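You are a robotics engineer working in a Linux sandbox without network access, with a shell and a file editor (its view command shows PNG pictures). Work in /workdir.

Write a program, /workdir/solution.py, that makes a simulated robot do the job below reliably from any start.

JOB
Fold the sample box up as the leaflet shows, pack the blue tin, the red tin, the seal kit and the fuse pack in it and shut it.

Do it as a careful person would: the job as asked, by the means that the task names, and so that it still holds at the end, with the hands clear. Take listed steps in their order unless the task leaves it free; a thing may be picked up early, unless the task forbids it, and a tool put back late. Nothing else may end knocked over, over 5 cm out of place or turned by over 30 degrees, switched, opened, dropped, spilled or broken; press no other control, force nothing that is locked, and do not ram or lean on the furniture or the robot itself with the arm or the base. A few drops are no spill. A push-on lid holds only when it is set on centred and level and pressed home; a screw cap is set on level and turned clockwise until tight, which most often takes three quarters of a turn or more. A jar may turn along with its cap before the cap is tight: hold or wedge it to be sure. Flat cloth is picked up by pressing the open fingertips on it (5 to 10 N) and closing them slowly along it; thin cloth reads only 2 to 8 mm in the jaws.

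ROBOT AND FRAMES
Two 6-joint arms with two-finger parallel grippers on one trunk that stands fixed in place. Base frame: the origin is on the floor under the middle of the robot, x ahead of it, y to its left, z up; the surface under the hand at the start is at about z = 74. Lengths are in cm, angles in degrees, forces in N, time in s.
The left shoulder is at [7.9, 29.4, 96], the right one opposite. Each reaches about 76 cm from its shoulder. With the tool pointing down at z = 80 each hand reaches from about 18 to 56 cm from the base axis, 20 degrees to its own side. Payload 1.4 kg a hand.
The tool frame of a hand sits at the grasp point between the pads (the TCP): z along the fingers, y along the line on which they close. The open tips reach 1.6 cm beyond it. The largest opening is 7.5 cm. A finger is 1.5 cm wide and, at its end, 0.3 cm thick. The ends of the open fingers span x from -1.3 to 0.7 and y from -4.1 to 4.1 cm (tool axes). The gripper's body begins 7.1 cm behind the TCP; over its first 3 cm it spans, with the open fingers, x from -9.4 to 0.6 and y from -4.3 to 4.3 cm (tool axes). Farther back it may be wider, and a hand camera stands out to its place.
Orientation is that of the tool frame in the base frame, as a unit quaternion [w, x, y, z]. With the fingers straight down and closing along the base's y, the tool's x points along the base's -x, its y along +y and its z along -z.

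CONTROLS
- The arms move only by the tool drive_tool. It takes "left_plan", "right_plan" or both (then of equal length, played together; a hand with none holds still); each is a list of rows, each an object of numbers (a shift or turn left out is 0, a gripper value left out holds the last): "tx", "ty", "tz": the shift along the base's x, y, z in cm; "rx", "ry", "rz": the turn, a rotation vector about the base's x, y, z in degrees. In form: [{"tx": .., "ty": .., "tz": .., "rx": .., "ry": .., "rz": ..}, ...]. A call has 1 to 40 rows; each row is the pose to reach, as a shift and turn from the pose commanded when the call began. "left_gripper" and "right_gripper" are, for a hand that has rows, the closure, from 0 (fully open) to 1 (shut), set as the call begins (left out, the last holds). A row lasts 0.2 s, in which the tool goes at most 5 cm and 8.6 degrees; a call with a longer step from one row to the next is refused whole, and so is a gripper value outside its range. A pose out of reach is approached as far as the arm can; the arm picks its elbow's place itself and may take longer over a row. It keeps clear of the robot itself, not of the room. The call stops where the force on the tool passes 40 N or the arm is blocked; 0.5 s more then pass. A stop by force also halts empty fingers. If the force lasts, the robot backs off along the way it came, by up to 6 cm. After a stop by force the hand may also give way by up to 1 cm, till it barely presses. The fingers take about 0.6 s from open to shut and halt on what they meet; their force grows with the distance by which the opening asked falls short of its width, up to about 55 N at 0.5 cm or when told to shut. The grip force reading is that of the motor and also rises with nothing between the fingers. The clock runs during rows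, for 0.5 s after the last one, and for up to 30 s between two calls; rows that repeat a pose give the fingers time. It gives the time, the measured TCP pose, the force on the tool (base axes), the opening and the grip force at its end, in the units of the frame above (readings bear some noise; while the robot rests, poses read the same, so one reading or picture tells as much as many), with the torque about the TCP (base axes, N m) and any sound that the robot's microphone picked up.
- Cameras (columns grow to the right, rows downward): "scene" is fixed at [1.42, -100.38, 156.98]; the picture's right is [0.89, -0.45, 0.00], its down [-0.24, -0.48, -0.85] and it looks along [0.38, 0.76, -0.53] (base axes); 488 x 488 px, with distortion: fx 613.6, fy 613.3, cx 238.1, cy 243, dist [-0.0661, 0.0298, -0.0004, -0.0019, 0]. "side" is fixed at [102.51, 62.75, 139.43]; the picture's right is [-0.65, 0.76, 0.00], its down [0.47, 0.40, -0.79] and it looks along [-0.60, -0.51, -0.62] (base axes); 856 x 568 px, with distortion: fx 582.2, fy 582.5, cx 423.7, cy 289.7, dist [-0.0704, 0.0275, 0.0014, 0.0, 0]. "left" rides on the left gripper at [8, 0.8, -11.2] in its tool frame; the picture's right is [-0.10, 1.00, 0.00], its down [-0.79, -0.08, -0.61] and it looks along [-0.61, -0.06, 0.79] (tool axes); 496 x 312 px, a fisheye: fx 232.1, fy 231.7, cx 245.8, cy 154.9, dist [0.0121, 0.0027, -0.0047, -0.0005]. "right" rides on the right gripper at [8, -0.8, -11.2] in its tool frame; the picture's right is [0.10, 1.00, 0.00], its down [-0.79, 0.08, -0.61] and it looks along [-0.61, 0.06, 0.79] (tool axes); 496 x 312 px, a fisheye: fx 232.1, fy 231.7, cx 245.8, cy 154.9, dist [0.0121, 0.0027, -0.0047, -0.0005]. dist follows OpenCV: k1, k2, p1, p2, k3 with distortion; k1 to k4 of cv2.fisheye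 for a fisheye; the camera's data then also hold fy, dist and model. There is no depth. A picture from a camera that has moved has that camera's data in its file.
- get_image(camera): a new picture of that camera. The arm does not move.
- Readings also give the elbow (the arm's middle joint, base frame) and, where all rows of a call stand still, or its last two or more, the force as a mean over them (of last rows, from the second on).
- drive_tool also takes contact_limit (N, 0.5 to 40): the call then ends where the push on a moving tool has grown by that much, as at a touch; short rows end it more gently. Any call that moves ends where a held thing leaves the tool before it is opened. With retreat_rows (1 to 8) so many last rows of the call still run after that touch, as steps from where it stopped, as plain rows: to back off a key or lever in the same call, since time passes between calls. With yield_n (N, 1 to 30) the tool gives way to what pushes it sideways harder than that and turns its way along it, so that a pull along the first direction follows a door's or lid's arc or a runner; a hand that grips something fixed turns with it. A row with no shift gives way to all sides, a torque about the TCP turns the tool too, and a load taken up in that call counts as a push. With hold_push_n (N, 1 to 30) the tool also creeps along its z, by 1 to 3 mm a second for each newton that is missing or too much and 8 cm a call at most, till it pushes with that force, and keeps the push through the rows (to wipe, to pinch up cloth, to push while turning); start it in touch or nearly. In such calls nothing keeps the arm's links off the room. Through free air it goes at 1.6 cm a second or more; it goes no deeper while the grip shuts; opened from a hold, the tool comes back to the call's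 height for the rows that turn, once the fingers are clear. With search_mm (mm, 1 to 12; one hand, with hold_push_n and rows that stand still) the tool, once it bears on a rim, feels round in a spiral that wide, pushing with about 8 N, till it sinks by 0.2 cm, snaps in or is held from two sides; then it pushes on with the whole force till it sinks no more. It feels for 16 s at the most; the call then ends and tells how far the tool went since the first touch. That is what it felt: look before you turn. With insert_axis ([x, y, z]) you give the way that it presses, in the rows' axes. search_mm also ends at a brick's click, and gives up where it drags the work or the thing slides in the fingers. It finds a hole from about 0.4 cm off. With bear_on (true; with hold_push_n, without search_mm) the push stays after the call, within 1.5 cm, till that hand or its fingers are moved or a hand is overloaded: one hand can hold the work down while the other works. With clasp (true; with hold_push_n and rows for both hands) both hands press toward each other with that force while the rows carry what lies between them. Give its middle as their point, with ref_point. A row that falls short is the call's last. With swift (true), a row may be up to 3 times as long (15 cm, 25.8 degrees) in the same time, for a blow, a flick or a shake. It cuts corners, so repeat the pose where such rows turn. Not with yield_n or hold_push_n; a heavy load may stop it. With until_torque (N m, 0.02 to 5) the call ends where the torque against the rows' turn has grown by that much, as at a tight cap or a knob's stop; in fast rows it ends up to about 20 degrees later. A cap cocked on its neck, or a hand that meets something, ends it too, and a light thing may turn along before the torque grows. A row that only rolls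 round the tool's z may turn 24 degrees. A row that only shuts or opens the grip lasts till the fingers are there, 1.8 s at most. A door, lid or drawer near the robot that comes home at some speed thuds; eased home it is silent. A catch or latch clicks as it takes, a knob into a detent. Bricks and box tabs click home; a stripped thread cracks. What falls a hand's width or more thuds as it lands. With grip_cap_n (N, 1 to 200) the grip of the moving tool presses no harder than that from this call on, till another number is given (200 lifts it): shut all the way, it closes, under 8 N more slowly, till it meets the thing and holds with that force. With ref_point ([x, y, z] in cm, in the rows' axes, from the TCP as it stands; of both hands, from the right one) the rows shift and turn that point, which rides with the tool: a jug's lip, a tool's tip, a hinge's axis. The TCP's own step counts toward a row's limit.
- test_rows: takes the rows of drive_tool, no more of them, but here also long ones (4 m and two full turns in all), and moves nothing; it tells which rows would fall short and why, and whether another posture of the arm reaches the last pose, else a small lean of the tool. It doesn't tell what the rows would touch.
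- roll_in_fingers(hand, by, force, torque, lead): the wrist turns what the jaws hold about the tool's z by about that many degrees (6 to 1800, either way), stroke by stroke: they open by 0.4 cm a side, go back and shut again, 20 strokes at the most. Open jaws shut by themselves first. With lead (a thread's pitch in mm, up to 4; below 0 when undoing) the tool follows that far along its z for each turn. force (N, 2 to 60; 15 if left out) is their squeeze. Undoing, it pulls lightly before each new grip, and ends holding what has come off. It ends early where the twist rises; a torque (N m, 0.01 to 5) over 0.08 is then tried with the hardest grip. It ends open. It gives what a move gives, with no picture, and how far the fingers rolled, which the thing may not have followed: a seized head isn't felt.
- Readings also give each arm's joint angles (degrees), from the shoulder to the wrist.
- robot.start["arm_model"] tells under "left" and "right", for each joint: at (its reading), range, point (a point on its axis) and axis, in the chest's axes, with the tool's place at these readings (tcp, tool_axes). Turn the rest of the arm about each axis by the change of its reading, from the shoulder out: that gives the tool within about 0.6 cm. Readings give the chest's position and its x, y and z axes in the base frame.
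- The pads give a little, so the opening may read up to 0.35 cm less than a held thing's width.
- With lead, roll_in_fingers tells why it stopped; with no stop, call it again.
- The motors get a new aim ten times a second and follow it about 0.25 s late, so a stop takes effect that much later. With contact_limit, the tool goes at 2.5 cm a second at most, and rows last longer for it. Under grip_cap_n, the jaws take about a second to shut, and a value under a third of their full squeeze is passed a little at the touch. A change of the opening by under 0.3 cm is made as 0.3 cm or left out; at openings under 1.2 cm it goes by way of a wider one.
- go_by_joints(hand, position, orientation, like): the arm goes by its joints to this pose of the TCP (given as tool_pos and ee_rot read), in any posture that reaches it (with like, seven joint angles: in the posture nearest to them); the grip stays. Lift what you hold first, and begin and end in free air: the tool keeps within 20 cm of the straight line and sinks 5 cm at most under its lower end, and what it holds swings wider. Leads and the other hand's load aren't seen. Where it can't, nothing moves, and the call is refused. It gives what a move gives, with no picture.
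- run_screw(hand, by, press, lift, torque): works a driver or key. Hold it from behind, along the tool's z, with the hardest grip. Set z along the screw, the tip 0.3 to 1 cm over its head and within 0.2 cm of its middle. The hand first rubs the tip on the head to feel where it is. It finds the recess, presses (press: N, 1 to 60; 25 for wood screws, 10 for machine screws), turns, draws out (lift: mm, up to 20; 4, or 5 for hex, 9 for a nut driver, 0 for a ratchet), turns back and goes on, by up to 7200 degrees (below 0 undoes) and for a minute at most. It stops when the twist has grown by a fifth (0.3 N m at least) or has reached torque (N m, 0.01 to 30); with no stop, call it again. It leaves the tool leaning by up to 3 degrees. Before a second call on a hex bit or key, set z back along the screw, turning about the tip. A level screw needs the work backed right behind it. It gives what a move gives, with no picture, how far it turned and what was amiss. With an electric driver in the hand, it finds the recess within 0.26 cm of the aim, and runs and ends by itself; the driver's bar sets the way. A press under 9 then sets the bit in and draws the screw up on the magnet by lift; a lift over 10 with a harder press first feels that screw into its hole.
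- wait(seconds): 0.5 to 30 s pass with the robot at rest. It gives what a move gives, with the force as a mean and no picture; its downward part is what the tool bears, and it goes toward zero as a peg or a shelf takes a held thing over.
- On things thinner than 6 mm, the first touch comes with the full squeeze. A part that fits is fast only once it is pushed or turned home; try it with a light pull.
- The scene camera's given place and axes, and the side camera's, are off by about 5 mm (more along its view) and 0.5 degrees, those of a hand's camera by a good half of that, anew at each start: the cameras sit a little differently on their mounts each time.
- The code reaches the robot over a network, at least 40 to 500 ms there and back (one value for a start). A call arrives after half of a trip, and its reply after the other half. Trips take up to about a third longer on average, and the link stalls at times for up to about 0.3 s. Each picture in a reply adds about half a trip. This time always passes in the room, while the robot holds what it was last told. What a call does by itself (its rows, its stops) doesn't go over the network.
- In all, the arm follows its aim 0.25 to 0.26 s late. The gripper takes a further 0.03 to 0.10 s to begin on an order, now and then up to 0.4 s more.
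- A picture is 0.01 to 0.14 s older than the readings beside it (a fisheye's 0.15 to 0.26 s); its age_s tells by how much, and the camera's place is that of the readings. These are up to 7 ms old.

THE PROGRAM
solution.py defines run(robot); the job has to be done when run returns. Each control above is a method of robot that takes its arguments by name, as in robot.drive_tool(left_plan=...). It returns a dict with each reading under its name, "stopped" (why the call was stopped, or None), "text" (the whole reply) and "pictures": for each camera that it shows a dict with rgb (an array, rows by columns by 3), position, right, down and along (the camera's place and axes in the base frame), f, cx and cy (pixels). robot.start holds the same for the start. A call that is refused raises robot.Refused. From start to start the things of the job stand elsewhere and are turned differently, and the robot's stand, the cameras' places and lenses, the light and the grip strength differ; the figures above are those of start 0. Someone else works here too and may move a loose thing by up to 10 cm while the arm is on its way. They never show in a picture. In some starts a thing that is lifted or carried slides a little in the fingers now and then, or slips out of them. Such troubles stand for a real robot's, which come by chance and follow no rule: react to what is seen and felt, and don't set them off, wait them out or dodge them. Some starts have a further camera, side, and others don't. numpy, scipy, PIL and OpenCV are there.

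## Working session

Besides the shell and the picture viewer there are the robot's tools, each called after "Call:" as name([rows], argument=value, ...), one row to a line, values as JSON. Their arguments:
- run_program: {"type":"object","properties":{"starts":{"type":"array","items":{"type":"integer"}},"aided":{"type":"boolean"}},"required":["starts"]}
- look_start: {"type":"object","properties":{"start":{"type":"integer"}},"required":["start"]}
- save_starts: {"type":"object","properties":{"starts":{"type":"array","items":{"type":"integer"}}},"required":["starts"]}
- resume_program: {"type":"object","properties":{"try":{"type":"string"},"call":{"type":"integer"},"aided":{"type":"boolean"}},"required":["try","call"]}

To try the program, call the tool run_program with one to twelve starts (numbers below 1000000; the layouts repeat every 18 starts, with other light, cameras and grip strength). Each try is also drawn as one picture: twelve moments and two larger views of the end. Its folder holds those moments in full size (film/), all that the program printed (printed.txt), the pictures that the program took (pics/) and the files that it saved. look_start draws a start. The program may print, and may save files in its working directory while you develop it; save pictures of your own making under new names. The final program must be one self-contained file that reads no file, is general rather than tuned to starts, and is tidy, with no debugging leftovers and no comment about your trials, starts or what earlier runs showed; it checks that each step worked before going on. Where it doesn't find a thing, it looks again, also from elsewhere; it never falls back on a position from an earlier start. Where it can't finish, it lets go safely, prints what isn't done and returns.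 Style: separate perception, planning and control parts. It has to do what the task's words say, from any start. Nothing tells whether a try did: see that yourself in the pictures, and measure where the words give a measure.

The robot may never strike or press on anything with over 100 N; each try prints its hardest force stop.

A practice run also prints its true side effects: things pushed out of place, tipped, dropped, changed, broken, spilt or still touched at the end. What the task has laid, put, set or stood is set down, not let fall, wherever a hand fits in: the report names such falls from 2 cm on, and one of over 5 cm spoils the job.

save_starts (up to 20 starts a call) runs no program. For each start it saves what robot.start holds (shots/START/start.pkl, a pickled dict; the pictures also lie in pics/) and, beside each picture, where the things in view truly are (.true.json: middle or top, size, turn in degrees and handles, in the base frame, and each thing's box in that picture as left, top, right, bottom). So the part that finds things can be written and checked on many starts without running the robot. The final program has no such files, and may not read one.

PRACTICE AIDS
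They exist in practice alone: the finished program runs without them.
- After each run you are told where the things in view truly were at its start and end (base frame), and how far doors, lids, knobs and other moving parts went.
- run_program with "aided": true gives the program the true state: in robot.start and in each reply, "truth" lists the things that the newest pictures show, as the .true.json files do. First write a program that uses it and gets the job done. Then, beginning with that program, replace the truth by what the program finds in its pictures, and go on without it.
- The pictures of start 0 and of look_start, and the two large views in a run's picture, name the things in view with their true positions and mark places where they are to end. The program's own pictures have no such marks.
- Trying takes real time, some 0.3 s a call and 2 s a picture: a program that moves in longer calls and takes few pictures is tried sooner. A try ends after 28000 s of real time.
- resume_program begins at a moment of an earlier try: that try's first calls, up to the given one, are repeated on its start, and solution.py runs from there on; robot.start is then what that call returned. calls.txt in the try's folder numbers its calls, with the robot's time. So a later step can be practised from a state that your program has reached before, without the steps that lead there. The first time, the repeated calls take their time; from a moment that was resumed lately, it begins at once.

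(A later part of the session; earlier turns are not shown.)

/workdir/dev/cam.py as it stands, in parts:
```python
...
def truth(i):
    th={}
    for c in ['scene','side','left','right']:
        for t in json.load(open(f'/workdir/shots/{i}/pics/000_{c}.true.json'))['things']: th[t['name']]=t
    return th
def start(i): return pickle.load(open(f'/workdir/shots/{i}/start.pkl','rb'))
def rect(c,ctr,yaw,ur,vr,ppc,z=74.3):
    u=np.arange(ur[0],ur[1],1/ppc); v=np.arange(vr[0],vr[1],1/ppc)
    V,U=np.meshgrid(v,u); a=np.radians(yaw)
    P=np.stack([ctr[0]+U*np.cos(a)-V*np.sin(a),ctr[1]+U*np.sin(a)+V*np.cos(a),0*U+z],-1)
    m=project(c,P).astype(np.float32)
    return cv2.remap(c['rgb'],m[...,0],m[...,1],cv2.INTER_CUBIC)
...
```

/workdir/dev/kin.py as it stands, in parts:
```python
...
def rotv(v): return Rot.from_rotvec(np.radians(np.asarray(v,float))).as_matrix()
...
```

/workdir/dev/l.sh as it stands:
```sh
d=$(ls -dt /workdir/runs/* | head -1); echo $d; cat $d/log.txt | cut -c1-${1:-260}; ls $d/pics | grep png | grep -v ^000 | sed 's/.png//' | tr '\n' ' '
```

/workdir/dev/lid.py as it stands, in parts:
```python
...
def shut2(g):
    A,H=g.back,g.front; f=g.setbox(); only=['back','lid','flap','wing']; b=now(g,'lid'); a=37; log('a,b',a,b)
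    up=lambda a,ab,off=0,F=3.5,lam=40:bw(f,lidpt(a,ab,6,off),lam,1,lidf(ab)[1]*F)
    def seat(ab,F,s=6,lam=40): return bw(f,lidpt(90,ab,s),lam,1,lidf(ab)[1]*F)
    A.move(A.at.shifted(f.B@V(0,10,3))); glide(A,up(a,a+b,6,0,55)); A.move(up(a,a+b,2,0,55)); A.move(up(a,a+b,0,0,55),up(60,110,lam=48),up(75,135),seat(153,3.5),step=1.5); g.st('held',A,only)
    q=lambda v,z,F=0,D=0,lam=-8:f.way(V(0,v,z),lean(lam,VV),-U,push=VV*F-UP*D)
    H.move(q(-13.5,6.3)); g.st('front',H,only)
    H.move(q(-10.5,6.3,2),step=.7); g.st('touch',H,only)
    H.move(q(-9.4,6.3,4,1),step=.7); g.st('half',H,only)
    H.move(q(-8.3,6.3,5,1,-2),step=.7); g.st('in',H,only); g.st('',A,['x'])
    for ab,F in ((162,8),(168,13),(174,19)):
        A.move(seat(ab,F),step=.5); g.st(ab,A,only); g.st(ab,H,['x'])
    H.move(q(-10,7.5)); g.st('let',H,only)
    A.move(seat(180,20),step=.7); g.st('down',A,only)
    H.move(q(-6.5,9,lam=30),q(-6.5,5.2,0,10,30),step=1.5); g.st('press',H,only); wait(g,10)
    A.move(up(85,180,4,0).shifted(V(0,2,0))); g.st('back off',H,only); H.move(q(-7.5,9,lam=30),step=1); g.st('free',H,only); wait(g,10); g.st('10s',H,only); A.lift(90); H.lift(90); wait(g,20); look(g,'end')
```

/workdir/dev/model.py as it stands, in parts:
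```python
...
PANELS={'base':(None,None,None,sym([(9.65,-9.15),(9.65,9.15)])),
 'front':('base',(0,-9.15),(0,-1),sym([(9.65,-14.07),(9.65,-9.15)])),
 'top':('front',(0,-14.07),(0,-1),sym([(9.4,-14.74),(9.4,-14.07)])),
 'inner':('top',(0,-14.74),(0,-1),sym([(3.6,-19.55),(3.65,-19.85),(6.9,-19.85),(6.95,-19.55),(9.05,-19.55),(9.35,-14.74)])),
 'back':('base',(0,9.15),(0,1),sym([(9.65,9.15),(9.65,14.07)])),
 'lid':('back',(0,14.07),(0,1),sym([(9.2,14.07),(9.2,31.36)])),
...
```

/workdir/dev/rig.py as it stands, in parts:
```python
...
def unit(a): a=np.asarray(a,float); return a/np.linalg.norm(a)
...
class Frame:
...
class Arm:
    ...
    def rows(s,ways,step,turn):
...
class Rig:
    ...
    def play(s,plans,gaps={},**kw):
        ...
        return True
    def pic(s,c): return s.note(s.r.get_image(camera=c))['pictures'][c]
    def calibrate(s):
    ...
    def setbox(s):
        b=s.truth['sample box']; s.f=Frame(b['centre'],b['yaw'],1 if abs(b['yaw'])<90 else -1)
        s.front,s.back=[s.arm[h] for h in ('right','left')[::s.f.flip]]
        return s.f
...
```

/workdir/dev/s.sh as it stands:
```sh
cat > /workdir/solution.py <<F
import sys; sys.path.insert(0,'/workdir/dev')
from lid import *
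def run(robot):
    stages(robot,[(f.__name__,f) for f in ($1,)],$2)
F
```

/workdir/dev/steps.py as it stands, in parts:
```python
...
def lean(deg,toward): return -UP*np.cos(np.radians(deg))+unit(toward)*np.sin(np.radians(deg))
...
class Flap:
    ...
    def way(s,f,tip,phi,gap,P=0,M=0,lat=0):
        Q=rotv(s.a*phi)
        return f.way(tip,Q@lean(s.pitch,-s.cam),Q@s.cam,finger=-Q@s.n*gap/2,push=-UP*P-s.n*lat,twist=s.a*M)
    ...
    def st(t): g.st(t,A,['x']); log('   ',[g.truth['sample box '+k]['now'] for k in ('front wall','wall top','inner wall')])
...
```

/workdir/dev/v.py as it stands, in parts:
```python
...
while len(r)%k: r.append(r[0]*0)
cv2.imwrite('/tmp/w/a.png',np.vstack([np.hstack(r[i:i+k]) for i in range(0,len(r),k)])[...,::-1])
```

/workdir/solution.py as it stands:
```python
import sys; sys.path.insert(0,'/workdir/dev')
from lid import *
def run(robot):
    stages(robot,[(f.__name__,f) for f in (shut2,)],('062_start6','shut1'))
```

```bash
cd /workdir; sh dev/l.sh 250
```

```text
/workdir/runs/068_start6
== shut2
a,b 37 32.5
held tip [-0.18  7.4   5.17] err 0.8 1 F [ 3. -3. -1.] gap 7.37 0 [38.3, -4.9, 74.1] 2.0  {back: 90, -wing: 87, lid: 64, flap: 54, +wing: 87}
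front tip [  0.02 -13.53   6.58] err 0.3 1 F [ 3.  2. -0.] gap 0.00 44 [38.3, -4.9, 74.1] 2.0  {back: 90, -wing: 87, lid: 64, flap: 54, +wing: 87}
touch tip [  0.07 -10.46   6.37] err 0.1 1 F [ 3.  3. -0.] gap 0.00 45 [38.3, -4.9, 74.1] 2.0  {back: 90, -wing: 87, lid: 64, flap: 76, +wing: 87}
half tip [ 0.04 -9.52  6.39] err 0.2 1 F [ 6.  9. -1.] gap 0.00 44 [38.3, -4.9, 74.1] 2.0  {back: 90, -wing: 87, lid: 64, flap: 86, +wing: 87}
in tip [-0.04 -8.84  6.21] err 0.5 1 F [-4.  4. -1.] gap 0.00 45 [38.4, -4.9, 74.1] 2.0  {back: 88, -wing: 87, lid: 67, flap: 91, +wing: 87}
 tip [-0.34  7.58  5.14] err 1.0 2 F [ 2. -4. -4.] gap 7.37 0 [38.4, -4.9, 74.1] 2.0  {}
162 tip [-0.29  7.57  5.1 ] err 1.3 2 F [ -1.  -5. -12.] gap 7.37 0 [38.4, -4.9, 74.1] 2.0  {back: 88, -wing: 87, lid: 67, flap: 91, +wing: 87}
162 tip [-0.04 -8.81  6.2 ] err 0.5 1 F [-3.  5. -0.] gap 0.00 45 [38.4, -4.9, 74.1] 2.0  {}
168 tip [-0.24  7.2   4.16] err 1.0 1 F [ -2.  -8. -16.] gap 7.41 1 [38.4, -4.9, 74.1] 2.0  {back: 88, -wing: 87, lid: 78, flap: 92, +wing: 87}
168 tip [ 0.05 -8.5   6.16] err 0.3 0 F [-2.  6. -0.] gap 0.00 44 [38.4, -4.9, 74.1] 2.0  {}
174 tip [-0.21  7.15  4.17] err 1.3 1 F [  3.  -8. -25.] gap 7.46 4 [38.4, -4.9, 74.1] 2.0  {back: 88, -wing: 87, lid: 78, flap: 91, +wing: 87}
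174 tip [ 0.06 -8.49  6.16] err 0.3 0 F [-2.  5.  0.] gap 0.00 44 [38.4, -4.9, 74.1] 2.0  {}
let tip [ -0.15 -10.34   7.3 ] err 0.4 0 F [-4. -1.  0.] gap 0.00 45 [38.4, -4.9, 74.1] 2.0  {back: 90, lid: 76, flap: 94, +wing: 87}
down tip [-0.23  6.98  3.9 ] err 1.4 1 F [  2.  -6. -27.] gap 7.48 6 [38.4, -4.9, 74.1] 2.0  {back: 90, lid: 76, flap: 94, +wing: 87}
press tip [-0.03 -8.66  5.15] err 2.1 5 F [  5.   5. -15.] gap 0.00 44 [38.4, -4.9, 74.1] 2.0  {back: 90, lid: 76, flap: 95, +wing: 87}
back off tip [-0.04 -8.57  5.19] err 2.0 5 F [  2.   5. -14.] gap 0.00 44 [38.4, -4.9, 74.1] 2.0  {back: 86, lid: 80, flap: 90, +wing: 87}
free tip [ 0.01 -8.28  8.64] err 0.4 1 F [0. 0. 1.] gap 0.00 45 [38.2, -4.2, 74.1] 1.0  {back: 86, -wing: 87, lid: 80, flap: 88, +wing: 87}
10s tip [ 0.06 -8.29  8.67] err 0.4 0 F [-0. -0.  1.] gap 0.00 45 [38.2, -4.2, 74.1] 1.0  {back: 86, -wing: 87, lid: 80, flap: 88, +wing: 87}
end [38.2, -4.2, 74.1] 1.0 0 L 139.7 {'back wall': 86.2, 'lid': 80.4, 'left lid wing': 87.4, 'right lid wing': 87.4, 'lid flap': 88.3}
ckpt shut2 327 t 711.5
363_right 387_scene 388_side 389_left 390_right 
```

```bash
cd /workdir/dev; sed -i "s/H.move(q(-8.3,6.3,5,1,-2),step=.7); g.st('in'/H.move(q(-7.3,6.3,6,1,-2),step=.7); g.st('in'/" lid.py; sh s.sh shut2 "('062_start6','shut1')"
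```

```text
(no output)
```

Call:
resume_program(try="062_start6", call=302, aided=true)

```text
start 6: the program ran to its end; ended at 714 s after 25 calls; force stops 0; side effects: none; picture: runs/069_start6/film.png
truly, at the start (base frame, cm): sample box middle [39.1, -6.4, 74.1], turned 10.0 degrees; blue tin middle [49.8, -34.0, 74.9], turned -15.0 degrees; sample box inside top [39.0, -6.2, 74.3], turned 10.0 degrees; red tin middle [41.3, -41.3, 74.9], turned -170.0 degrees; seal kit middle [56.4, 25.5, 74.9], turned 14.0 degrees; fuse pack middle [43.1, 35.6, 74.9], turned 116.0 degrees; sample box inner wall middle [41.9, -23.3, 74.1], turned to 0.0 degrees (shut 90.0, open 0.0); sample box back wall middle [37.1, 5.1, 74.1], turned to -0.0 degrees (shut 90.0, open 0.0); sample box lid middle [35.3, 16.0, 74.1], turned to 0.0 degrees (shut 90.0, open 0.0); sample box wall top middle [41.4, -20.6, 74.1], turned to -0.0 degrees (shut 90.0, open 0.0); sample box left lid wing middle [24.3, 14.5, 74.1], turned to 0.0 degrees (shut 90.0, open 0.0); sample box front wall middle [41.0, -17.9, 74.1], turned to -0.0 degrees (shut 90.0, open 0.0); sample box left back ear middle [25.2, 3.0, 74.1], turned to 0.0 degrees (shut 90.0, open 0.0); sample box left front ear middle [29.1, -20.0, 74.1], turned to -0.0 degrees (shut 90.0, open 0.0); sample box right lid wing middle [46.2, 18.2, 74.1], turned to 0.0 degrees (shut 90.0, open 0.0); sample box lid flap middle [33.5, 26.5, 74.1], turned to 0.0 degrees (shut 90.0, open 0.0)
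truly, at the end (base frame, cm): blue tin middle [49.8, -34.0, 74.9], turned -15.0 degrees; sample box inside top [38.2, -4.5, 74.3], turned 1.0 degrees; red tin middle [41.3, -41.3, 74.9], turned -170.0 degrees; seal kit middle [56.7, 25.8, 74.9], turned 15.0 degrees; fuse pack middle [43.1, 35.6, 74.9], turned 116.0 degrees; sample box wall top middle [38.4, -13.5, 79.1], turned to 79.2 degrees (shut 90.0, open 0.0); sample box inner wall middle [38.4, -13.2, 76.8], turned to 100.2 degrees (shut 90.0, open 0.0); sample box back wall middle [38.0, 4.6, 76.6], turned to 87.5 degrees (shut 90.0, open 0.0); sample box front wall middle [38.4, -13.9, 76.6], turned to 89.6 degrees (shut 90.0, open 0.0); sample box lid flap middle [38.4, -12.7, 76.4], turned to 84.7 degrees (shut 90.0, open 0.0); sample box lid middle [38.2, -4.0, 78.7], turned to 94.6 degrees (shut 90.0, open 0.0); sample box left back ear middle [31.1, 4.0, 76.6], turned to 89.4 degrees (shut 90.0, open 0.0); sample box right lid wing middle [47.5, -4.0, 76.8], turned to 87.9 degrees (shut 90.0, open 0.0); sample box right side middle [47.9, -4.5, 76.6], turned to 89.6 degrees (shut 90.0, open 0.0); sample box left lid wing middle [29.0, -4.4, 76.8], turned to 87.9 degrees (shut 90.0, open 0.0); sample box left side middle [28.6, -4.9, 76.6], turned to 89.7 degrees (shut 90.0, open 0.0)
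truly, parts that move: sample box inner wall turns from 90 (shut) to 0 (open) degrees: 0 at the start, 0 to 100.2 on the way, 100.2 at the end; sample box back wall turns from 90 (shut) to 0 (open) degrees: -0 at the start, -0 to 90.5 on the way, 87.5 at the end; sample box lid turns from 90 (shut) to 0 (open) degrees: 0 at the start, 0 to 94.7 on the way, 94.6 at the end; sample box wall top turns from 90 (shut) to 0 (open) degrees: -0 at the start, -0 to 79.2 on the way, 79.2 at the end; sample box left lid wing turns from 90 (shut) to 0 (open) degrees: 0 at the start, 0 to 87.9 on the way, 87.9 at the end; sample box front wall turns from 90 (shut) to 0 (open) degrees: -0 at the start, -0 to 89.6 on the way, 89.6 at the end; sample box left back ear turns from 90 (shut) to 0 (open) degrees: 0 at the start, 0 to 90.1 on the way, 89.4 at the end; sample box left front ear turns from 90 (shut) to 0 (open) degrees: -0 at the start, -0 to -0 on the way, -0 at the end
ckpt shut2 327
```

```bash
cd /workdir; sh dev/l.sh 250
```

```text
/workdir/runs/069_start6
== shut2
a,b 37 32.5
held tip [-0.26  7.36  5.13] err 0.8 1 F [ 4. -3. -3.] gap 7.37 0 [38.4, -4.9, 74.1] 2.0  {back: 90, -wing: 87, lid: 64, flap: 54, +wing: 87}
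front tip [  0.05 -13.5    6.43] err 0.1 1 F [2. 1. 0.] gap 0.00 45 [38.3, -4.9, 74.1] 2.0  {back: 90, -wing: 87, lid: 64, flap: 54, +wing: 87}
touch tip [  0.07 -10.34   6.35] err 0.1 1 F [3. 3. 1.] gap 0.00 45 [38.3, -5.0, 74.1] 2.0  {back: 90, -wing: 87, lid: 64, flap: 77, +wing: 87}
half tip [-0.03 -9.42  6.37] err 0.2 1 F [ 8. 10. -2.] gap 0.00 44 [38.4, -5.0, 74.1] 2.0  {back: 90, -wing: 87, lid: 64, flap: 86, +wing: 87}
in tip [-0.08 -8.47  6.38] err 1.1 2 F [ 4. 13. -3.] gap 0.00 44 [38.4, -4.9, 74.2] 2.0 1 {back: 84, -wing: 87, lid: 70, flap: 90, +wing: 87}
 tip [-0.36  7.81  5.19] err 1.2 2 F [ 2. -7. -4.] gap 7.35 0 [38.4, -4.9, 74.2] 2.0 1 {}
162 tip [-0.33  7.8   5.14] err 1.5 2 F [  4. -10. -12.] gap 7.37 0 [38.4, -4.9, 74.2] 2.0  {back: 84, -wing: 87, lid: 70, flap: 90, +wing: 87}
162 tip [-0.07 -8.49  6.39] err 1.1 2 F [-1.  9. -2.] gap 0.00 44 [38.4, -4.9, 74.2] 2.0  {}
168 tip [-0.34  7.66  5.14] err 1.8 2 F [  4. -13. -17.] gap 7.39 2 [38.4, -4.9, 74.1] 2.0  {back: 85, -wing: 87, lid: 70, flap: 90, +wing: 87}
168 tip [-0.06 -8.54  6.38] err 1.2 2 F [-1. 10. -1.] gap 0.00 44 [38.4, -4.9, 74.1] 2.0  {}
174 tip [-0.22  7.44  4.1 ] err 1.5 1 F [  0.  -8. -25.] gap 7.46 4 [38.4, -4.9, 74.1] 2.0  {back: 86, -wing: 87, lid: 81, flap: 91, +wing: 87}
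174 tip [ 0.04 -8.16  6.27] err 0.8 1 F [0. 8. 0.] gap 0.00 44 [38.4, -4.9, 74.1] 2.0  {}
let tip [  0.02 -10.09   7.19] err 0.4 1 F [ 2. -0.  2.] gap 0.00 44 [38.2, -4.7, 74.1] 1.0  {back: 90, lid: 92, flap: 88, +wing: 88}
down tip [-0.12  6.98  2.91] err 1.2 2 F [  3.  -4. -23.] gap 7.48 6 [38.2, -4.7, 74.1] 1.0  {back: 90, lid: 92, flap: 88, +wing: 88}
press tip [-0.19 -7.86  4.54] err 1.3 4 F [ 2.  1. -9.] gap 0.00 44 [38.2, -4.7, 74.1] 1.0  {back: 90, lid: 92, flap: 88, +wing: 88}
back off tip [-0.32 -7.62  4.53] err 1.1 3 F [ 2.  1. -9.] gap 0.00 45 [38.3, -4.7, 74.1] 1.0  {back: 88, lid: 95, flap: 85, +wing: 88}
free tip [ 0.11 -7.71  8.66] err 0.4 1 F [ 3. -1.  0.] gap 0.00 44 [38.2, -4.7, 74.2] 1.0  {back: 88, lid: 95, flap: 85, +wing: 88}
10s tip [ 0.15 -7.72  8.69] err 0.3 0 F [0. 1. 1.] gap 0.00 45 [38.2, -4.7, 74.2] 1.0  {back: 88, lid: 95, flap: 85, +wing: 88}
end [38.2, -4.7, 74.2] 1.0 0 L 151.8 {'back wall': 87.5, 'lid': 94.6, 'left lid wing': 87.9, 'right lid wing': 87.9, 'lid flap': 84.7}
ckpt shut2 327 t 712.1
363_right 387_scene 388_side 389_left 390_right 
```

```bash
cd /workdir/dev; cat > /tmp/w/lay.py <<'E'
import sys; sys.path.insert(0,'/workdir/dev')
from model import *; from cam import *
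T=[]; k=3
for i in range(18):
    s=start(i); P=s['pictures']; t=truth(i)
    ims=[rect(P[c],(0,0),0,(10,85),(-65,70),k,74.) for c in ('scene','side') if c in P]
    def blue(im): im=im.astype(int); return (im[...,2]-im[...,0]>20)|(im[...,0]-im[...,2]>35)
    im=ims[0].copy()
    if len(ims)>1: m=~blue(ims[0])&blue(ims[1])|(ims[0].max(2)==0); im[m]=ims[1][m]
    fl=1 if abs(t['sample box']['yaw'])<90 else -1
    for (x,y,a),col in (((34,-9,-3),(255,0,0)),((38,-4,5),(0,255,0))):
        R=rotv([0,0,a])[:2,:2]
        for n,p in PANELS.items():
            q=(np.array(p[3])@R.T+[x,y])*[1,fl]; cv2.polylines(im,[np.int32((q-[10,-65])[:,::-1]*k)],True,col,1)
    cv2.putText(im,f"{i} z{t['sample box']['centre'][2]} {len(ims)}",(5,18),0,.6,(255,255,0),2); T.append(im)
    print(i,[ (n[:4],tuple(int(round(x)) for x in t[n]['centre'][:2])) for n in ('blue tin','red tin','seal kit','fuse pack') if n in t],[n for n in t if 'sample' not in n and n not in ('blue tin','red tin','seal kit','fuse pack') and 'goal' not in n])
cv2.imwrite('/tmp/w/a.png',np.vstack([np.hstack(T[i:i+3]) for i in range(0,18,3)])[...,::-1])
E
python3 /tmp/w/lay.py
```

```text
0 [('blue', (54, -25)), ('red ', (54, -39)), ('seal', (35, 40)), ('fuse', (63, 47))] []
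1 [('blue', (40, -40)), ('red ', (29, -44)), ('seal', (55, 21)), ('fuse', (35, 31))] []
2 [('blue', (43, -36)), ('red ', (53, -49)), ('seal', (70, 23)), ('fuse', (46, 38))] []
3 [('blue', (51, -27)), ('red ', (24, -25)), ('seal', (46, 41)), ('fuse', (33, 53))] []
4 [('blue', (56, -27)), ('red ', (28, -38)), ('seal', (50, 27)), ('fuse', (29, 36))] []
5 [('blue', (55, -21)), ('red ', (28, -35)), ('seal', (63, 45)), ('fuse', (39, 50))] []
6 [('blue', (50, -34)), ('red ', (41, -41)), ('seal', (56, 26)), ('fuse', (43, 36))] []
7 [('blue', (62, -24)), ('red ', (35, -24)), ('seal', (60, 39)), ('fuse', (46, 37))] []
8 [('blue', (42, -39)), ('red ', (25, -40)), ('seal', (55, 26)), ('fuse', (23, 34))] []
9 [('blue', (59, -18)), ('red ', (28, -31)), ('seal', (48, 44)), ('fuse', (27, 48))] []
10 [('blue', (40, -35)), ('red ', (51, -22)), ('seal', (36, 57)), ('fuse', (27, 47))] []
11 [('blue', (52, -42)), ('red ', (41, -43)), ('seal', (54, 41)), ('fuse', (39, 38))] []
12 [('blue', (73, -28)), ('red ', (40, -39)), ('seal', (52, 20)), ('fuse', (53, 39))] []
13 [('blue', (62, -36)), ('red ', (31, -37)), ('seal', (32, 38)), ('fuse', (43, 34))] []
14 [('blue', (31, -46)), ('red ', (52, -44)), ('seal', (48, 15)), ('fuse', (52, 36))] []
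15 [('blue', (69, -16)), ('red ', (44, -26)), ('seal', (46, 53)), ('fuse', (30, 46))] []
16 [('blue', (44, -42)), ('red ', (46, -52)), ('seal', (62, 34)), ('fuse', (29, 24))] []
17 [('blue', (32, -29)), ('red ', (45, -20)), ('seal', (48, 48)), ('fuse', (32, 48))] []
```

View /tmp/w/a.png

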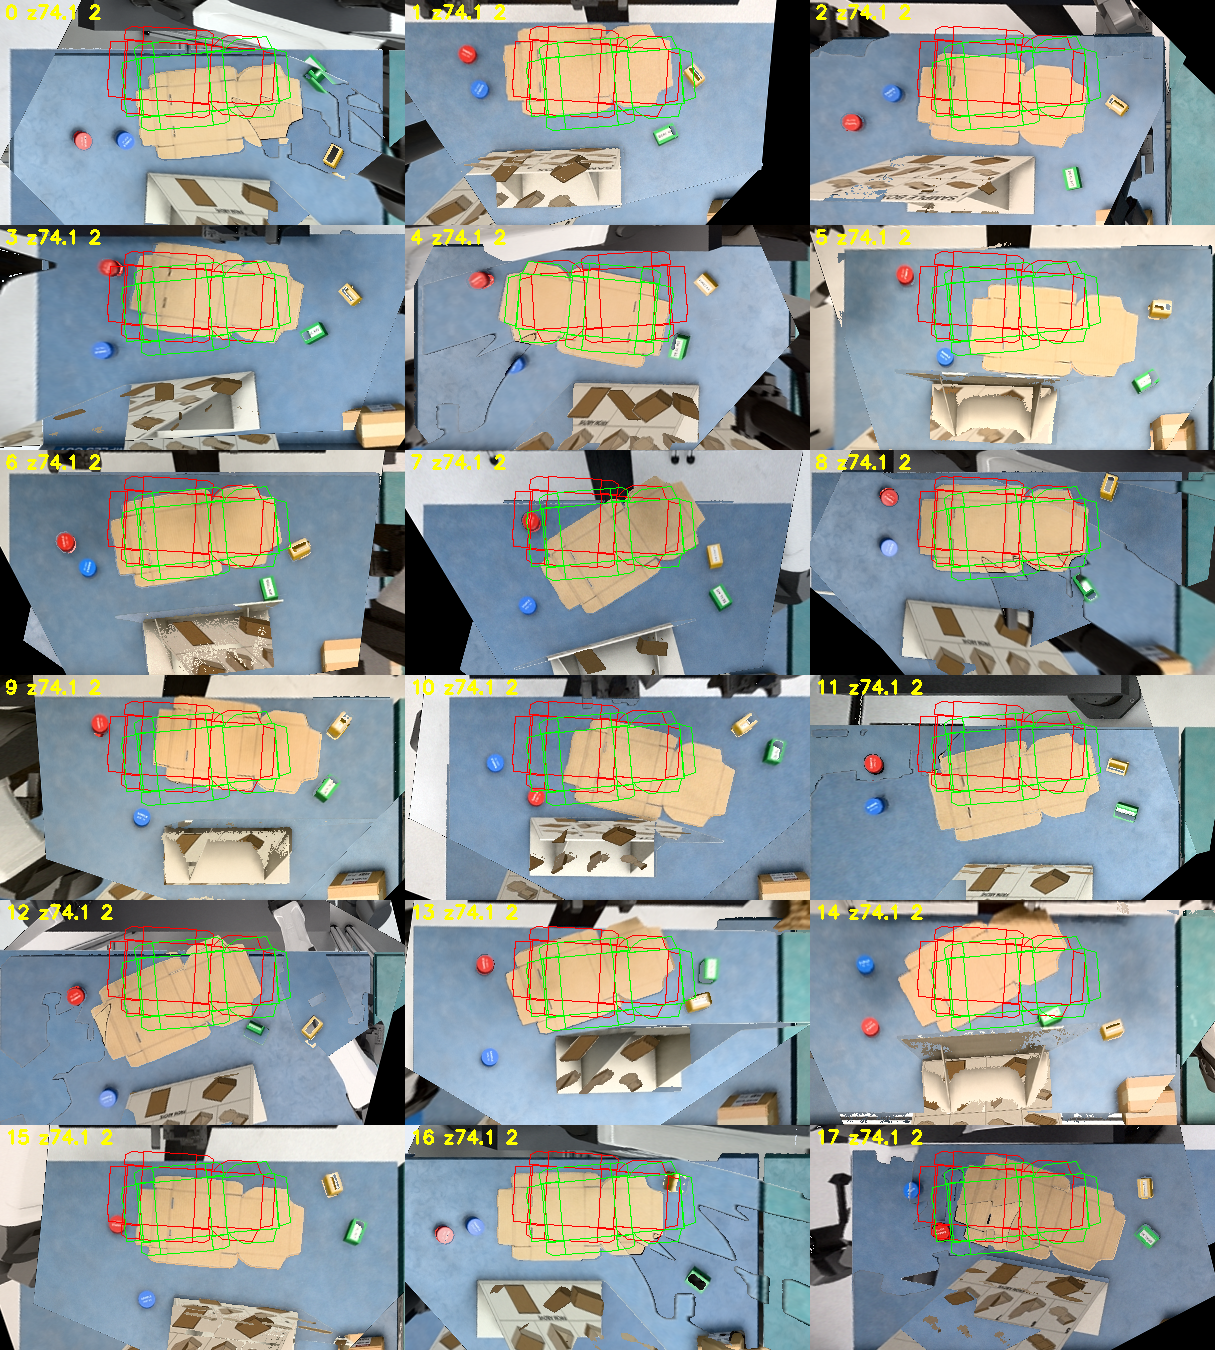

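```bash
cd /workdir/dev; cat >> lid.py <<'E'
def dragtest(g):
    A,H=g.back,g.front; g.strict=False
    for P,d,dyaw,lam in ((12,(-3,-1),-5,20),(6,(-2,0),-4,20),(22,(-2,0),-5,20),(12,(3,3),0,40)):
        f=g.setbox(); to=Frame(f.o[:2]+d,f.yaw+dyaw,f.flip); pts={H:(-1,-7,1),A:(1,22,-1)}
        def w(X,fr,z,P,drag=0):
            u,v,s=pts[X]; m=unit(to.W((u,v,0))-f.W((u,v,0))); return fr.way(V(u,v,z),lean(lam,VV*s),-U,push=-UP*P+fr.B.T@m*drag)
        both=lambda fn,step=4,**kw:g.play({X.h:X.rows(fn(X),step,7) for X in (A,H)},{X.h:0 for X in (A,H)},**kw)
        both(lambda X:[w(X,f,7,0)],grip_cap_n=15); both(lambda X:[w(X,f,1.5,0),w(X,f,.3,P)],2); g.st('down',A,['x']); g.st('down',H,['x'])
        both(lambda X:[w(X,f,.3,P,P*.45),w(X,to,.3,P,P*.45)],.4); g.st(f'want {to.o} {to.yaw}',A,['x']); g.st('',H,['x'])
        both(lambda X:[w(X,to,.3,P*.5),w(X,to,3,0)],1)
E
sh s.sh dragtest None
```

```text
(no output)
```

Call:
run_program(starts=[0], aided=true)

```text
start 0: the program ran to its end; ended at 47 s after 16 calls; force stops 0; side effects: none; picture: runs/070_start0/film.png
truly, at the start (base frame, cm): sample box middle [46.0, 0.4, 74.1], turned 6.0 degrees; blue tin middle [54.4, -24.9, 74.9], turned -44.0 degrees; sample box inside top [46.0, 0.5, 74.3], turned 6.0 degrees; red tin middle [54.4, -38.9, 74.9], turned 2.0 degrees; seal kit middle [34.7, 40.5, 74.9], turned 44.0 degrees; fuse pack middle [63.2, 46.7, 74.9], turned -28.0 degrees; sample box left front ear middle [35.1, -12.5, 74.1], turned to -0.0 degrees (shut 90.0, open 0.0); sample box left lid wing middle [32.7, 22.2, 74.1], turned to 0.0 degrees (shut 90.0, open 0.0); sample box left side middle [34.0, -0.8, 74.1], turned to 0.0 degrees (shut 90.0, open 0.0); sample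 box left back ear middle [32.8, 10.7, 74.1], turned to 0.0 degrees (shut 90.0, open 0.0); sample box lid middle [43.8, 23.0, 74.1], turned to 0.0 degrees (shut 90.0, open 0.0); sample box back wall middle [44.9, 11.9, 74.1], turned to -0.0 degrees (shut 90.0, open 0.0); sample box front wall middle [47.2, -11.2, 74.1], turned to -0.0 degrees (shut 90.0, open 0.0); sample box wall top middle [47.4, -14.0, 74.1], turned to -0.0 degrees (shut 90.0, open 0.0); sample box lid flap middle [42.7, 33.6, 74.1], turned to 0.0 degrees (shut 90.0, open 0.0); sample box inner wall middle [47.7, -16.7, 74.1], turned to 0.0 degrees (shut 90.0, open 0.0)
truly, at the end (base frame, cm): sample box middle [43.7, 1.4, 74.2], turned -1.0 degrees; blue tin middle [54.4, -24.9, 74.9], turned -44.0 degrees; sample box inside top [43.7, 1.6, 74.3], turned -1.0 degrees; red tin middle [54.4, -38.9, 74.9], turned 2.0 degrees; seal kit middle [34.7, 40.5, 74.9], turned 44.0 degrees; fuse pack middle [63.2, 46.7, 74.9], turned -28.0 degrees; sample box lid middle [44.1, 24.1, 74.1], turned to 0.0 degrees (shut 90.0, open 0.0); sample box front wall middle [43.4, -10.2, 74.2], turned to 0.0 degrees (shut 90.0, open 0.0); sample box wall top middle [43.4, -13.0, 74.2], turned to -0.0 degrees (shut 90.0, open 0.0); sample box inner wall middle [43.3, -15.8, 74.2], turned to -0.0 degrees (shut 90.0, open 0.0); sample box lid flap middle [44.4, 34.8, 74.2], turned to 0.1 degrees (shut 90.0, open 0.0); sample box right lid wing middle [55.3, 24.2, 74.2], turned to 0.1 degrees (shut 90.0, open 0.0); sample box back wall middle [43.9, 13.0, 74.2], turned to -0.0 degrees (shut 90.0, open 0.0); sample box left front ear middle [31.3, -10.1, 74.2], turned to 0.0 degrees (shut 90.0, open 0.0); sample box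 left lid wing middle [33.0, 24.7, 74.2], turned to 0.1 degrees (shut 90.0, open 0.0); sample box right front ear middle [55.5, -10.6, 74.2], turned to 0.0 degrees (shut 90.0, open 0.0)
truly, parts that move: sample box left front ear turns from 90 (shut) to 0 (open) degrees: -0 at the start, -0 to -0 on the way, 0 at the end; sample box left lid wing turns from 90 (shut) to 0 (open) degrees: 0 at the start, 0 to 0.1 on the way, 0.1 at the end; sample box left side turns from 90 (shut) to 0 (open) degrees: 0 at the start, 0 to 0 on the way, 0 at the end; sample box left back ear turns from 90 (shut) to 0 (open) degrees: 0 at the start, 0 to 0 on the way, 0 at the end; sample box lid turns from 90 (shut) to 0 (open) degrees: 0 at the start, 0 to 0 on the way, 0 at the end; sample box back wall turns from 90 (shut) to 0 (open) degrees: -0 at the start, -0 to -0 on the way, -0 at the end; sample box front wall turns from 90 (shut) to 0 (open) degrees: -0 at the start, -0 to 0.1 on the way, 0 at the end; sample box wall top turns from 90 (shut) to 0 (open) degrees: -0 at the start, -0 to -0 on the way, -0 at the end
ckpt dragtest 16
```

```bash
cd /workdir; sh dev/l.sh 250
```

```text
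/workdir/runs/070_start0
== dragtest
down tip [ 0.72 23.46 -0.15] err 1.5 3 F [  2.   1. -15.] gap 0.00 12 [46.0, 0.4, 74.2] 6.0  {}
down tip [-1.44 -8.15 -0.01] err 1.2 3 F [  0.   0. -12.] gap 0.00 8 [46.0, 0.4, 74.2] 6.0  {}
want [43.  -0.6 74. ] 1.0 tip [ 0.56 23.09 -0.09] err 1.2 2 F [ -2.  -3. -11.] gap 0.00 12 [43.5, -0.8, 74.2] 3.0  {}
 tip [-1.59 -8.03  0.06] err 1.3 3 F [ -2.   1. -13.] gap 0.00 8 [43.5, -0.8, 74.2] 3.0  {}
down tip [ 0.91 22.82 -0.17] err 0.9 2 F [ 0. -0. -6.] gap 0.00 12 [43.5, -0.7, 74.2] 3.0  {}
down tip [-1.12 -7.33  0.05] err 0.4 1 F [ 1.  1. -7.] gap 0.00 9 [43.5, -0.7, 74.2] 3.0  {}
want [41.5 -0.7 74. ] -1.0 tip [ 0.54 22.77 -0.13] err 1.1 2 F [ 4. -0. -6.] gap 0.00 12 [41.9, -0.8, 74.1] 1.0  {}
 tip [-1.44 -7.25  0.16] err 0.5 1 F [-2.  1. -6.] gap 0.00 9 [41.9, -0.8, 74.1] 1.0  {}
down tip [ 0.63 22.92 -0.06] err 1.0 2 F [  6.  -0. -23.] gap 0.00 12 [41.9, -0.8, 74.1] 1.0  {}
down tip [-1.18 -7.91  0.12] err 0.9 3 F [  0.  -0. -23.] gap 0.00 9 [41.9, -0.8, 74.1] 1.0  {}
want [39.9 -0.8 74. ] -4.0 tip [ 0.95 22.62 -0.04] err 0.8 1 F [ -4.  -8. -20.] gap 0.00 12 [40.3, -1.4, 74.1] -1.0  {}
 tip [-1.63 -7.52  0.06] err 1.1 3 F [-11.   0. -23.] gap 0.00 8 [40.3, -1.4, 74.1] -1.0  {}
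down tip [ 1.   22.76 -0.12] err 0.8 3 F [  2.   0. -12.] gap 0.00 12 [40.2, -1.3, 74.1] -1.0  {}
down tip [-1.18 -7.48  0.3 ] err 0.5 2 F [  4.   1. -15.] gap 0.00 8 [40.2, -1.3, 74.1] -1.0  {}
want [43.2  1.7 74. ] -1.0 tip [ 0.98 23.55 -0.13] err 1.3 3 F [  7.   2. -13.] gap 0.00 12 [43.7, 1.4, 74.2] -1.0  {}
 tip [-0.97 -7.64  0.28] err 1.0 2 F [  6.   5. -12.] gap 0.00 8 [43.7, 1.4, 74.2] -1.0  {}
ckpt dragtest 16 t 46.6
```

```bash
cd /workdir/runs; for r in 028 037; do echo "#### $r"; cut -c1-170 ${r}_start6/log.txt | sed 's/, 74\.[0-9]\]/]/' | head -70; done
```

```text
#### 028
== side1
squeeze tip [-10.97  -5.25   0.36] err 0.5 1 F [  3.   1. -26.] gap 6.57 13 [39.0, -6.4] 9.0  {}
24 tip [-11.13  -5.87   1.69] err 0.9 2 F [  4.   1. -25.] gap 6.03 11 [39.0, -6.4] 9.0  {-side: 36}
open tip [-11.62  -5.33   1.21] err 0.3 1 F [-4. -1. -5.] gap 7.50 0 [39.0, -6.4] 9.0  {-side: 13}
squeeze tip [-11.05  -4.98   0.33] err 0.5 1 F [  4.  -0. -26.] gap 6.32 16 [39.0, -6.4] 9.0  {-side: 13}
34 tip [-10.9   -5.74   2.08] err 1.0 2 F [  7.   1. -27.] gap 5.50 6 [39.0, -6.4] 9.0  {-side: 64}
open tip [-11.79  -5.01   1.23] err 0.4 1 F [-4. -1. -3.] gap 7.46 0 [39.0, -6.4] 9.0  {-side: 29}
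squeeze tip [-10.45  -4.9    0.36] err 0.5 1 F [  3.   0. -27.] gap 6.40 8 [38.9, -6.5] 9.0  {-side: 29}
34 tip [-9.39 -5.6   1.27] err 0.9 1 F [  9.   2. -25.] gap 2.88 0 [38.9, -6.5] 9.0  {-side: 108}
open tip [-11.13  -4.92   1.2 ] err 0.3 1 F [-5.  1. -3.] gap 7.46 0 [38.9, -6.5] 9.0  {-side: 54}
seat tip [-11.81  -4.85   2.08] err 0.3 0 F [ 3.  2. -3.] gap 5.67 0 [38.9, -6.5] 9.0  {-side: 54}
pinch -15 tip [-10.3   -4.8    2.58] err 1.4 3 F [-2. -0. -2.] gap 0.21 58 [38.5, -6.3] 9.0  {-side: 73}
slid tip [-9.59 -4.88  2.93] err 0.5 1 F [-4. -3.  2.] gap 0.21 58 [38.0, -6.5] -7.0 1 {-side: 94, +side: 1}
142 tip [-8.46 -5.55  1.06] err 0.7 2 F [ 7.  3. -6.] gap 0.21 58 [39.1, -5.6] -6.0  {-side: 140, +side: 1}
back tip [-9.79 -4.77  2.65] err 0.2 0 F [-4. -3.  2.] gap 0.21 58 [38.2, -6.4] -7.0  {-side: 89, +side: 1}
slid tip [-9.4  -4.81  2.93] err 0.4 1 F [-3. -2.  2.] gap 0.21 58 [34.4, -8.8] -3.0 1 {back: 1, -bear: -1, -fear: -1, -side: 94, +side: 1}
free tip [-10.13  -5.07   8.11] err 0.2 0 F [-1.  0.  4.] gap 2.50 0 [34.6, -8.9] -3.0  {-bear: -1, -fear: -1, -side: 72, +side: 1}
ckpt side1 43 t 97.0
== side2
squeeze tip [11.2  -5.81  0.04] err 0.2 0 F [  1.  -1. -24.] gap 6.51 14 [34.9, -9.0] -3.0  {+side: 1}
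24 tip [10.79 -5.3   1.63] err 0.7 2 F [ -2.   0. -25.] gap 6.19 9 [34.9, -9.0] -3.0  {+side: 35}
open tip [11.69 -5.71  1.05] err 0.4 1 F [-2. -2. -2.] gap 7.48 0 [34.9, -9.0] -3.0  {+side: 13}
squeeze tip [10.95 -6.1   0.04] err 0.3 0 F [  2.   1. -24.] gap 6.53 7 [35.2, -9.0] -2.0  {+side: 13}
30 tip [10.33 -5.56  1.94] err 0.7 2 F [ -4.  -2. -21.] gap 5.73 7 [35.2, -9.0] -2.0  {+side: 56}
open tip [11.52 -6.1   1.04] err 0.3 2 F [ 7.  2. -5.] gap 7.50 0 [35.1, -9.0] -2.0  {+side: 24}
squeeze tip [10.8  -5.7   0.04] err 0.3 0 F [ -0.  -2. -23.] gap 6.17 11 [35.5, -9.1] -2.0  {+side: 25}
30 tip [10.25 -5.21  1.8 ] err 0.9 2 F [ -2.   1. -22.] gap 4.96 6 [35.3, -9.0] -2.0  {+side: 69}
open tip [12.15 -5.77  1.08] err 0.4 2 F [3. 1. 0.] gap 7.50 0 [34.7, -8.9] -3.0  {+side: 32}
seat tip [12.73 -5.98  1.6 ] err 0.4 0 F [-5. -2.  0.] gap 5.69 0 [34.7, -8.9] -3.0  {+side: 32}
pinch -15 tip [10.65 -6.14  2.99] err 1.9 1 F [ 6.  2. -5.] gap 0.21 58 [36.0, -8.7] -4.0  {+side: 72}
142 tip [ 6.63 -5.62  2.55] err 0.6 1 F [ -1.  -3. -10.] gap 0.23 58 [36.9, -9.0] -4.0  {-side: 71, +side: 140}
back tip [ 9.56 -6.13  3.63] err 0.7 2 F [ 7.  3. -1.] gap 0.21 58 [36.7, -8.7] -4.0  {-side: 71, +side: 89}
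slid tip [ 9.22 -5.86  3.67] err 0.4 0 F [5. 4. 1.] gap 0.21 58 [37.2, -3.6] 0.0  {-fear: -1, -side: 71, +bear: -1, +fear: -1, +side: 94}
free tip [ 9.72 -5.84  7.96] err 0.5 0 F [2. 1. 2.] gap 2.50 0 [36.8, -3.6] -1.0  {-fear: -1, -side: 71, +bear: -1, +fear: -1, +side: 72}
ckpt side2 66 t 152.1
#### 037
== over
rock 26 d 5.1 tip [ 7.22 -4.72  1.57] err 0.5 2 F [ -2.   1. -24.] gap 5.86 0 [36.8, -3.6] -1.0  {-side: 71, +side: 97}
to 4.6 tip [ 6.58 -4.62  1.32] err 0.3 2 F [ -3.  -1. -25.] gap 4.37 0 [36.8, -3.6] -1.0  {-side: 71, +side: 116}
to 3.1 tip [ 6.33 -4.54  1.19] err 0.6 2 F [ -2.   0. -22.] gap 3.04 5 [36.8, -3.6] -1.0  {-side: 71, +side: 139}
to 2.4 tip [ 6.54 -4.53  1.13] err 1.0 3 F [ -3.  -3. -21.] gap 2.39 6 [36.8, -3.6] -1.0  {-side: 71, +side: 143}
open tip [ 8.71 -5.26  1.04] err 0.3 1 F [3. 2. 0.] gap 7.50 0 [36.6, -3.5] -1.0  {-side: 71, +side: 79}
rock 26 d 5.2 tip [ 6.68 -4.47  1.48] err 0.8 3 F [ -3.  -3. -25.] gap 5.46 0 [36.7, -3.5] -1.0  {-side: 71, +side: 105}
to 4.2 tip [ 5.99 -4.34  1.24] err 0.6 2 F [ -1.  -0. -25.] gap 3.99 0 [36.7, -3.5] -1.0  {-side: 71, +side: 132}
to 2.7 tip [ 6.13 -4.31  1.2 ] err 0.9 2 F [ -1.  -1. -23.] gap 3.09 5 [36.7, -3.5] -1.0  {-side: 71, +side: 140}
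to 2.4 tip [ 6.43 -4.24  1.19] err 1.2 3 F [ -3.  -1. -22.] gap 2.37 6 [36.6, -3.5] -1.0  {-side: 71, +side: 144}
open tip [ 8.59 -4.81  0.99] err 0.6 2 F [ 4.  4. -4.] gap 7.03 0 [36.5, -3.5] -1.0  {-side: 71, +side: 82}
rock 26 d 5.2 tip [ 6.74 -4.35  1.44] err 0.8 3 F [ -3.  -2. -25.] gap 5.23 0 [36.4, -3.5] -2.0  {-side: 71, +side: 107}
to 3.9 tip [ 6.07 -4.27  1.18] err 0.6 2 F [ -1.  -1. -25.] gap 3.82 0 [36.4, -3.5] -2.0  {-side: 71, +side: 134}
to 2.5 tip [ 6.23 -4.16  1.16] err 0.9 2 F [ -3.  -1. -23.] gap 2.92 6 [36.4, -3.5] -2.0  {-side: 71, +side: 142}
to 2.4 tip [ 6.39 -4.16  1.14] err 1.0 3 F [ -3.  -0. -21.] gap 2.50 5 [36.4, -3.5] -2.0  {-side: 71, +side: 144}
open tip [ 8.58 -4.74  1.  ] err 0.5 2 F [ 2.  1. -2.] gap 6.80 0 [36.3, -3.5] -2.0  {-side: 71, +side: 84}
REACH right [27.62 -8.04 75.87] (array([ 45.84,  23.75, 132.71,   9.85,  78.85, -40.79]), array([ 45.52,  28.82, 135.66,  13.25,  76.74, -40.08]), 0)
rock 32 d 5.0 tip [-7.51 -5.82  1.91] err 0.8 2 F [  4.   3. -23.] gap 6.07 0 [36.2, -3.5] -2.0  {-side: 101, +side: 84}
to 4.8 tip [-6.94 -5.86  1.54] err 0.9 3 F [  1.   1. -23.] gap 4.51 0 [36.2, -3.5] -2.0  {-side: 119, +side: 84}
to 3.2 tip [-6.61 -5.87  1.23] err 1.0 3 F [  4.   1. -23.] gap 3.17 4 [36.2, -3.5] -2.0  {-side: 139, +side: 84}
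to 2.1 tip [-6.91 -5.88  1.17] err 1.6 4 F [ -4.  -1. -21.] gap 2.16 7 [36.2, -3.5] -2.0  {-side: 145, +side: 84}
open tip [-9.14 -5.16  1.27] err 0.8 3 F [-3.  0. -6.] gap 7.48 0 [36.2, -3.5] -2.0  {-side: 80, +side: 84}
rock 32 d 5.2 tip [-7.07 -5.68  1.71] err 0.7 2 F [  5.   2. -24.] gap 5.46 0 [36.2, -3.5] -2.0  {-side: 110, +side: 84}
to 4.2 tip [-6.5  -5.7   1.38] err 0.7 2 F [  2.  -0. -24.] gap 3.93 0 [36.2, -3.5] -2.0  {-side: 131, +side: 84}
to 2.6 tip [-6.5  -5.76  1.17] err 1.1 3 F [ -2.   0. -21.] gap 2.69 6 [36.2, -3.5] -2.0  {-side: 145, +side: 84}
to 2.2 tip [-6.7  -5.72  1.16] err 1.4 4 F [ -5.  -1. -22.] gap 2.18 7 [36.2, -3.5] -2.0  {-side: 148, +side: 84}
open tip [-8.62 -5.08  1.18] err 0.7 2 F [-3. -2. -4.] gap 6.93 0 [36.2, -3.5] -2.0  {-side: 84, +side: 84}
rock 32 d 5.2 tip [-6.63 -5.71  1.59] err 0.7 2 F [ -1.  -1. -21.] gap 4.83 0 [36.1, -3.5] -2.0  {-side: 118, +side: 84}
to 3.5 tip [-6.14 -5.77  1.26] err 0.8 3 F [  1.  -0. -23.] gap 3.42 1 [36.1, -3.5] -2.0  {-side: 140, +side: 84}
to 2.2 tip [-6.53 -5.84  1.17] err 1.4 3 F [ -1.  -0. -24.] gap 2.21 7 [36.2, -3.5] -2.0  {-side: 149, +side: 84}
open tip [-8.29 -5.16  1.14] err 0.6 2 F [-2. -1. -3.] gap 6.64 0 [36.2, -3.5] -2.0  {-side: 86, +side: 84}
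ckpt over 112 t 228.0
```

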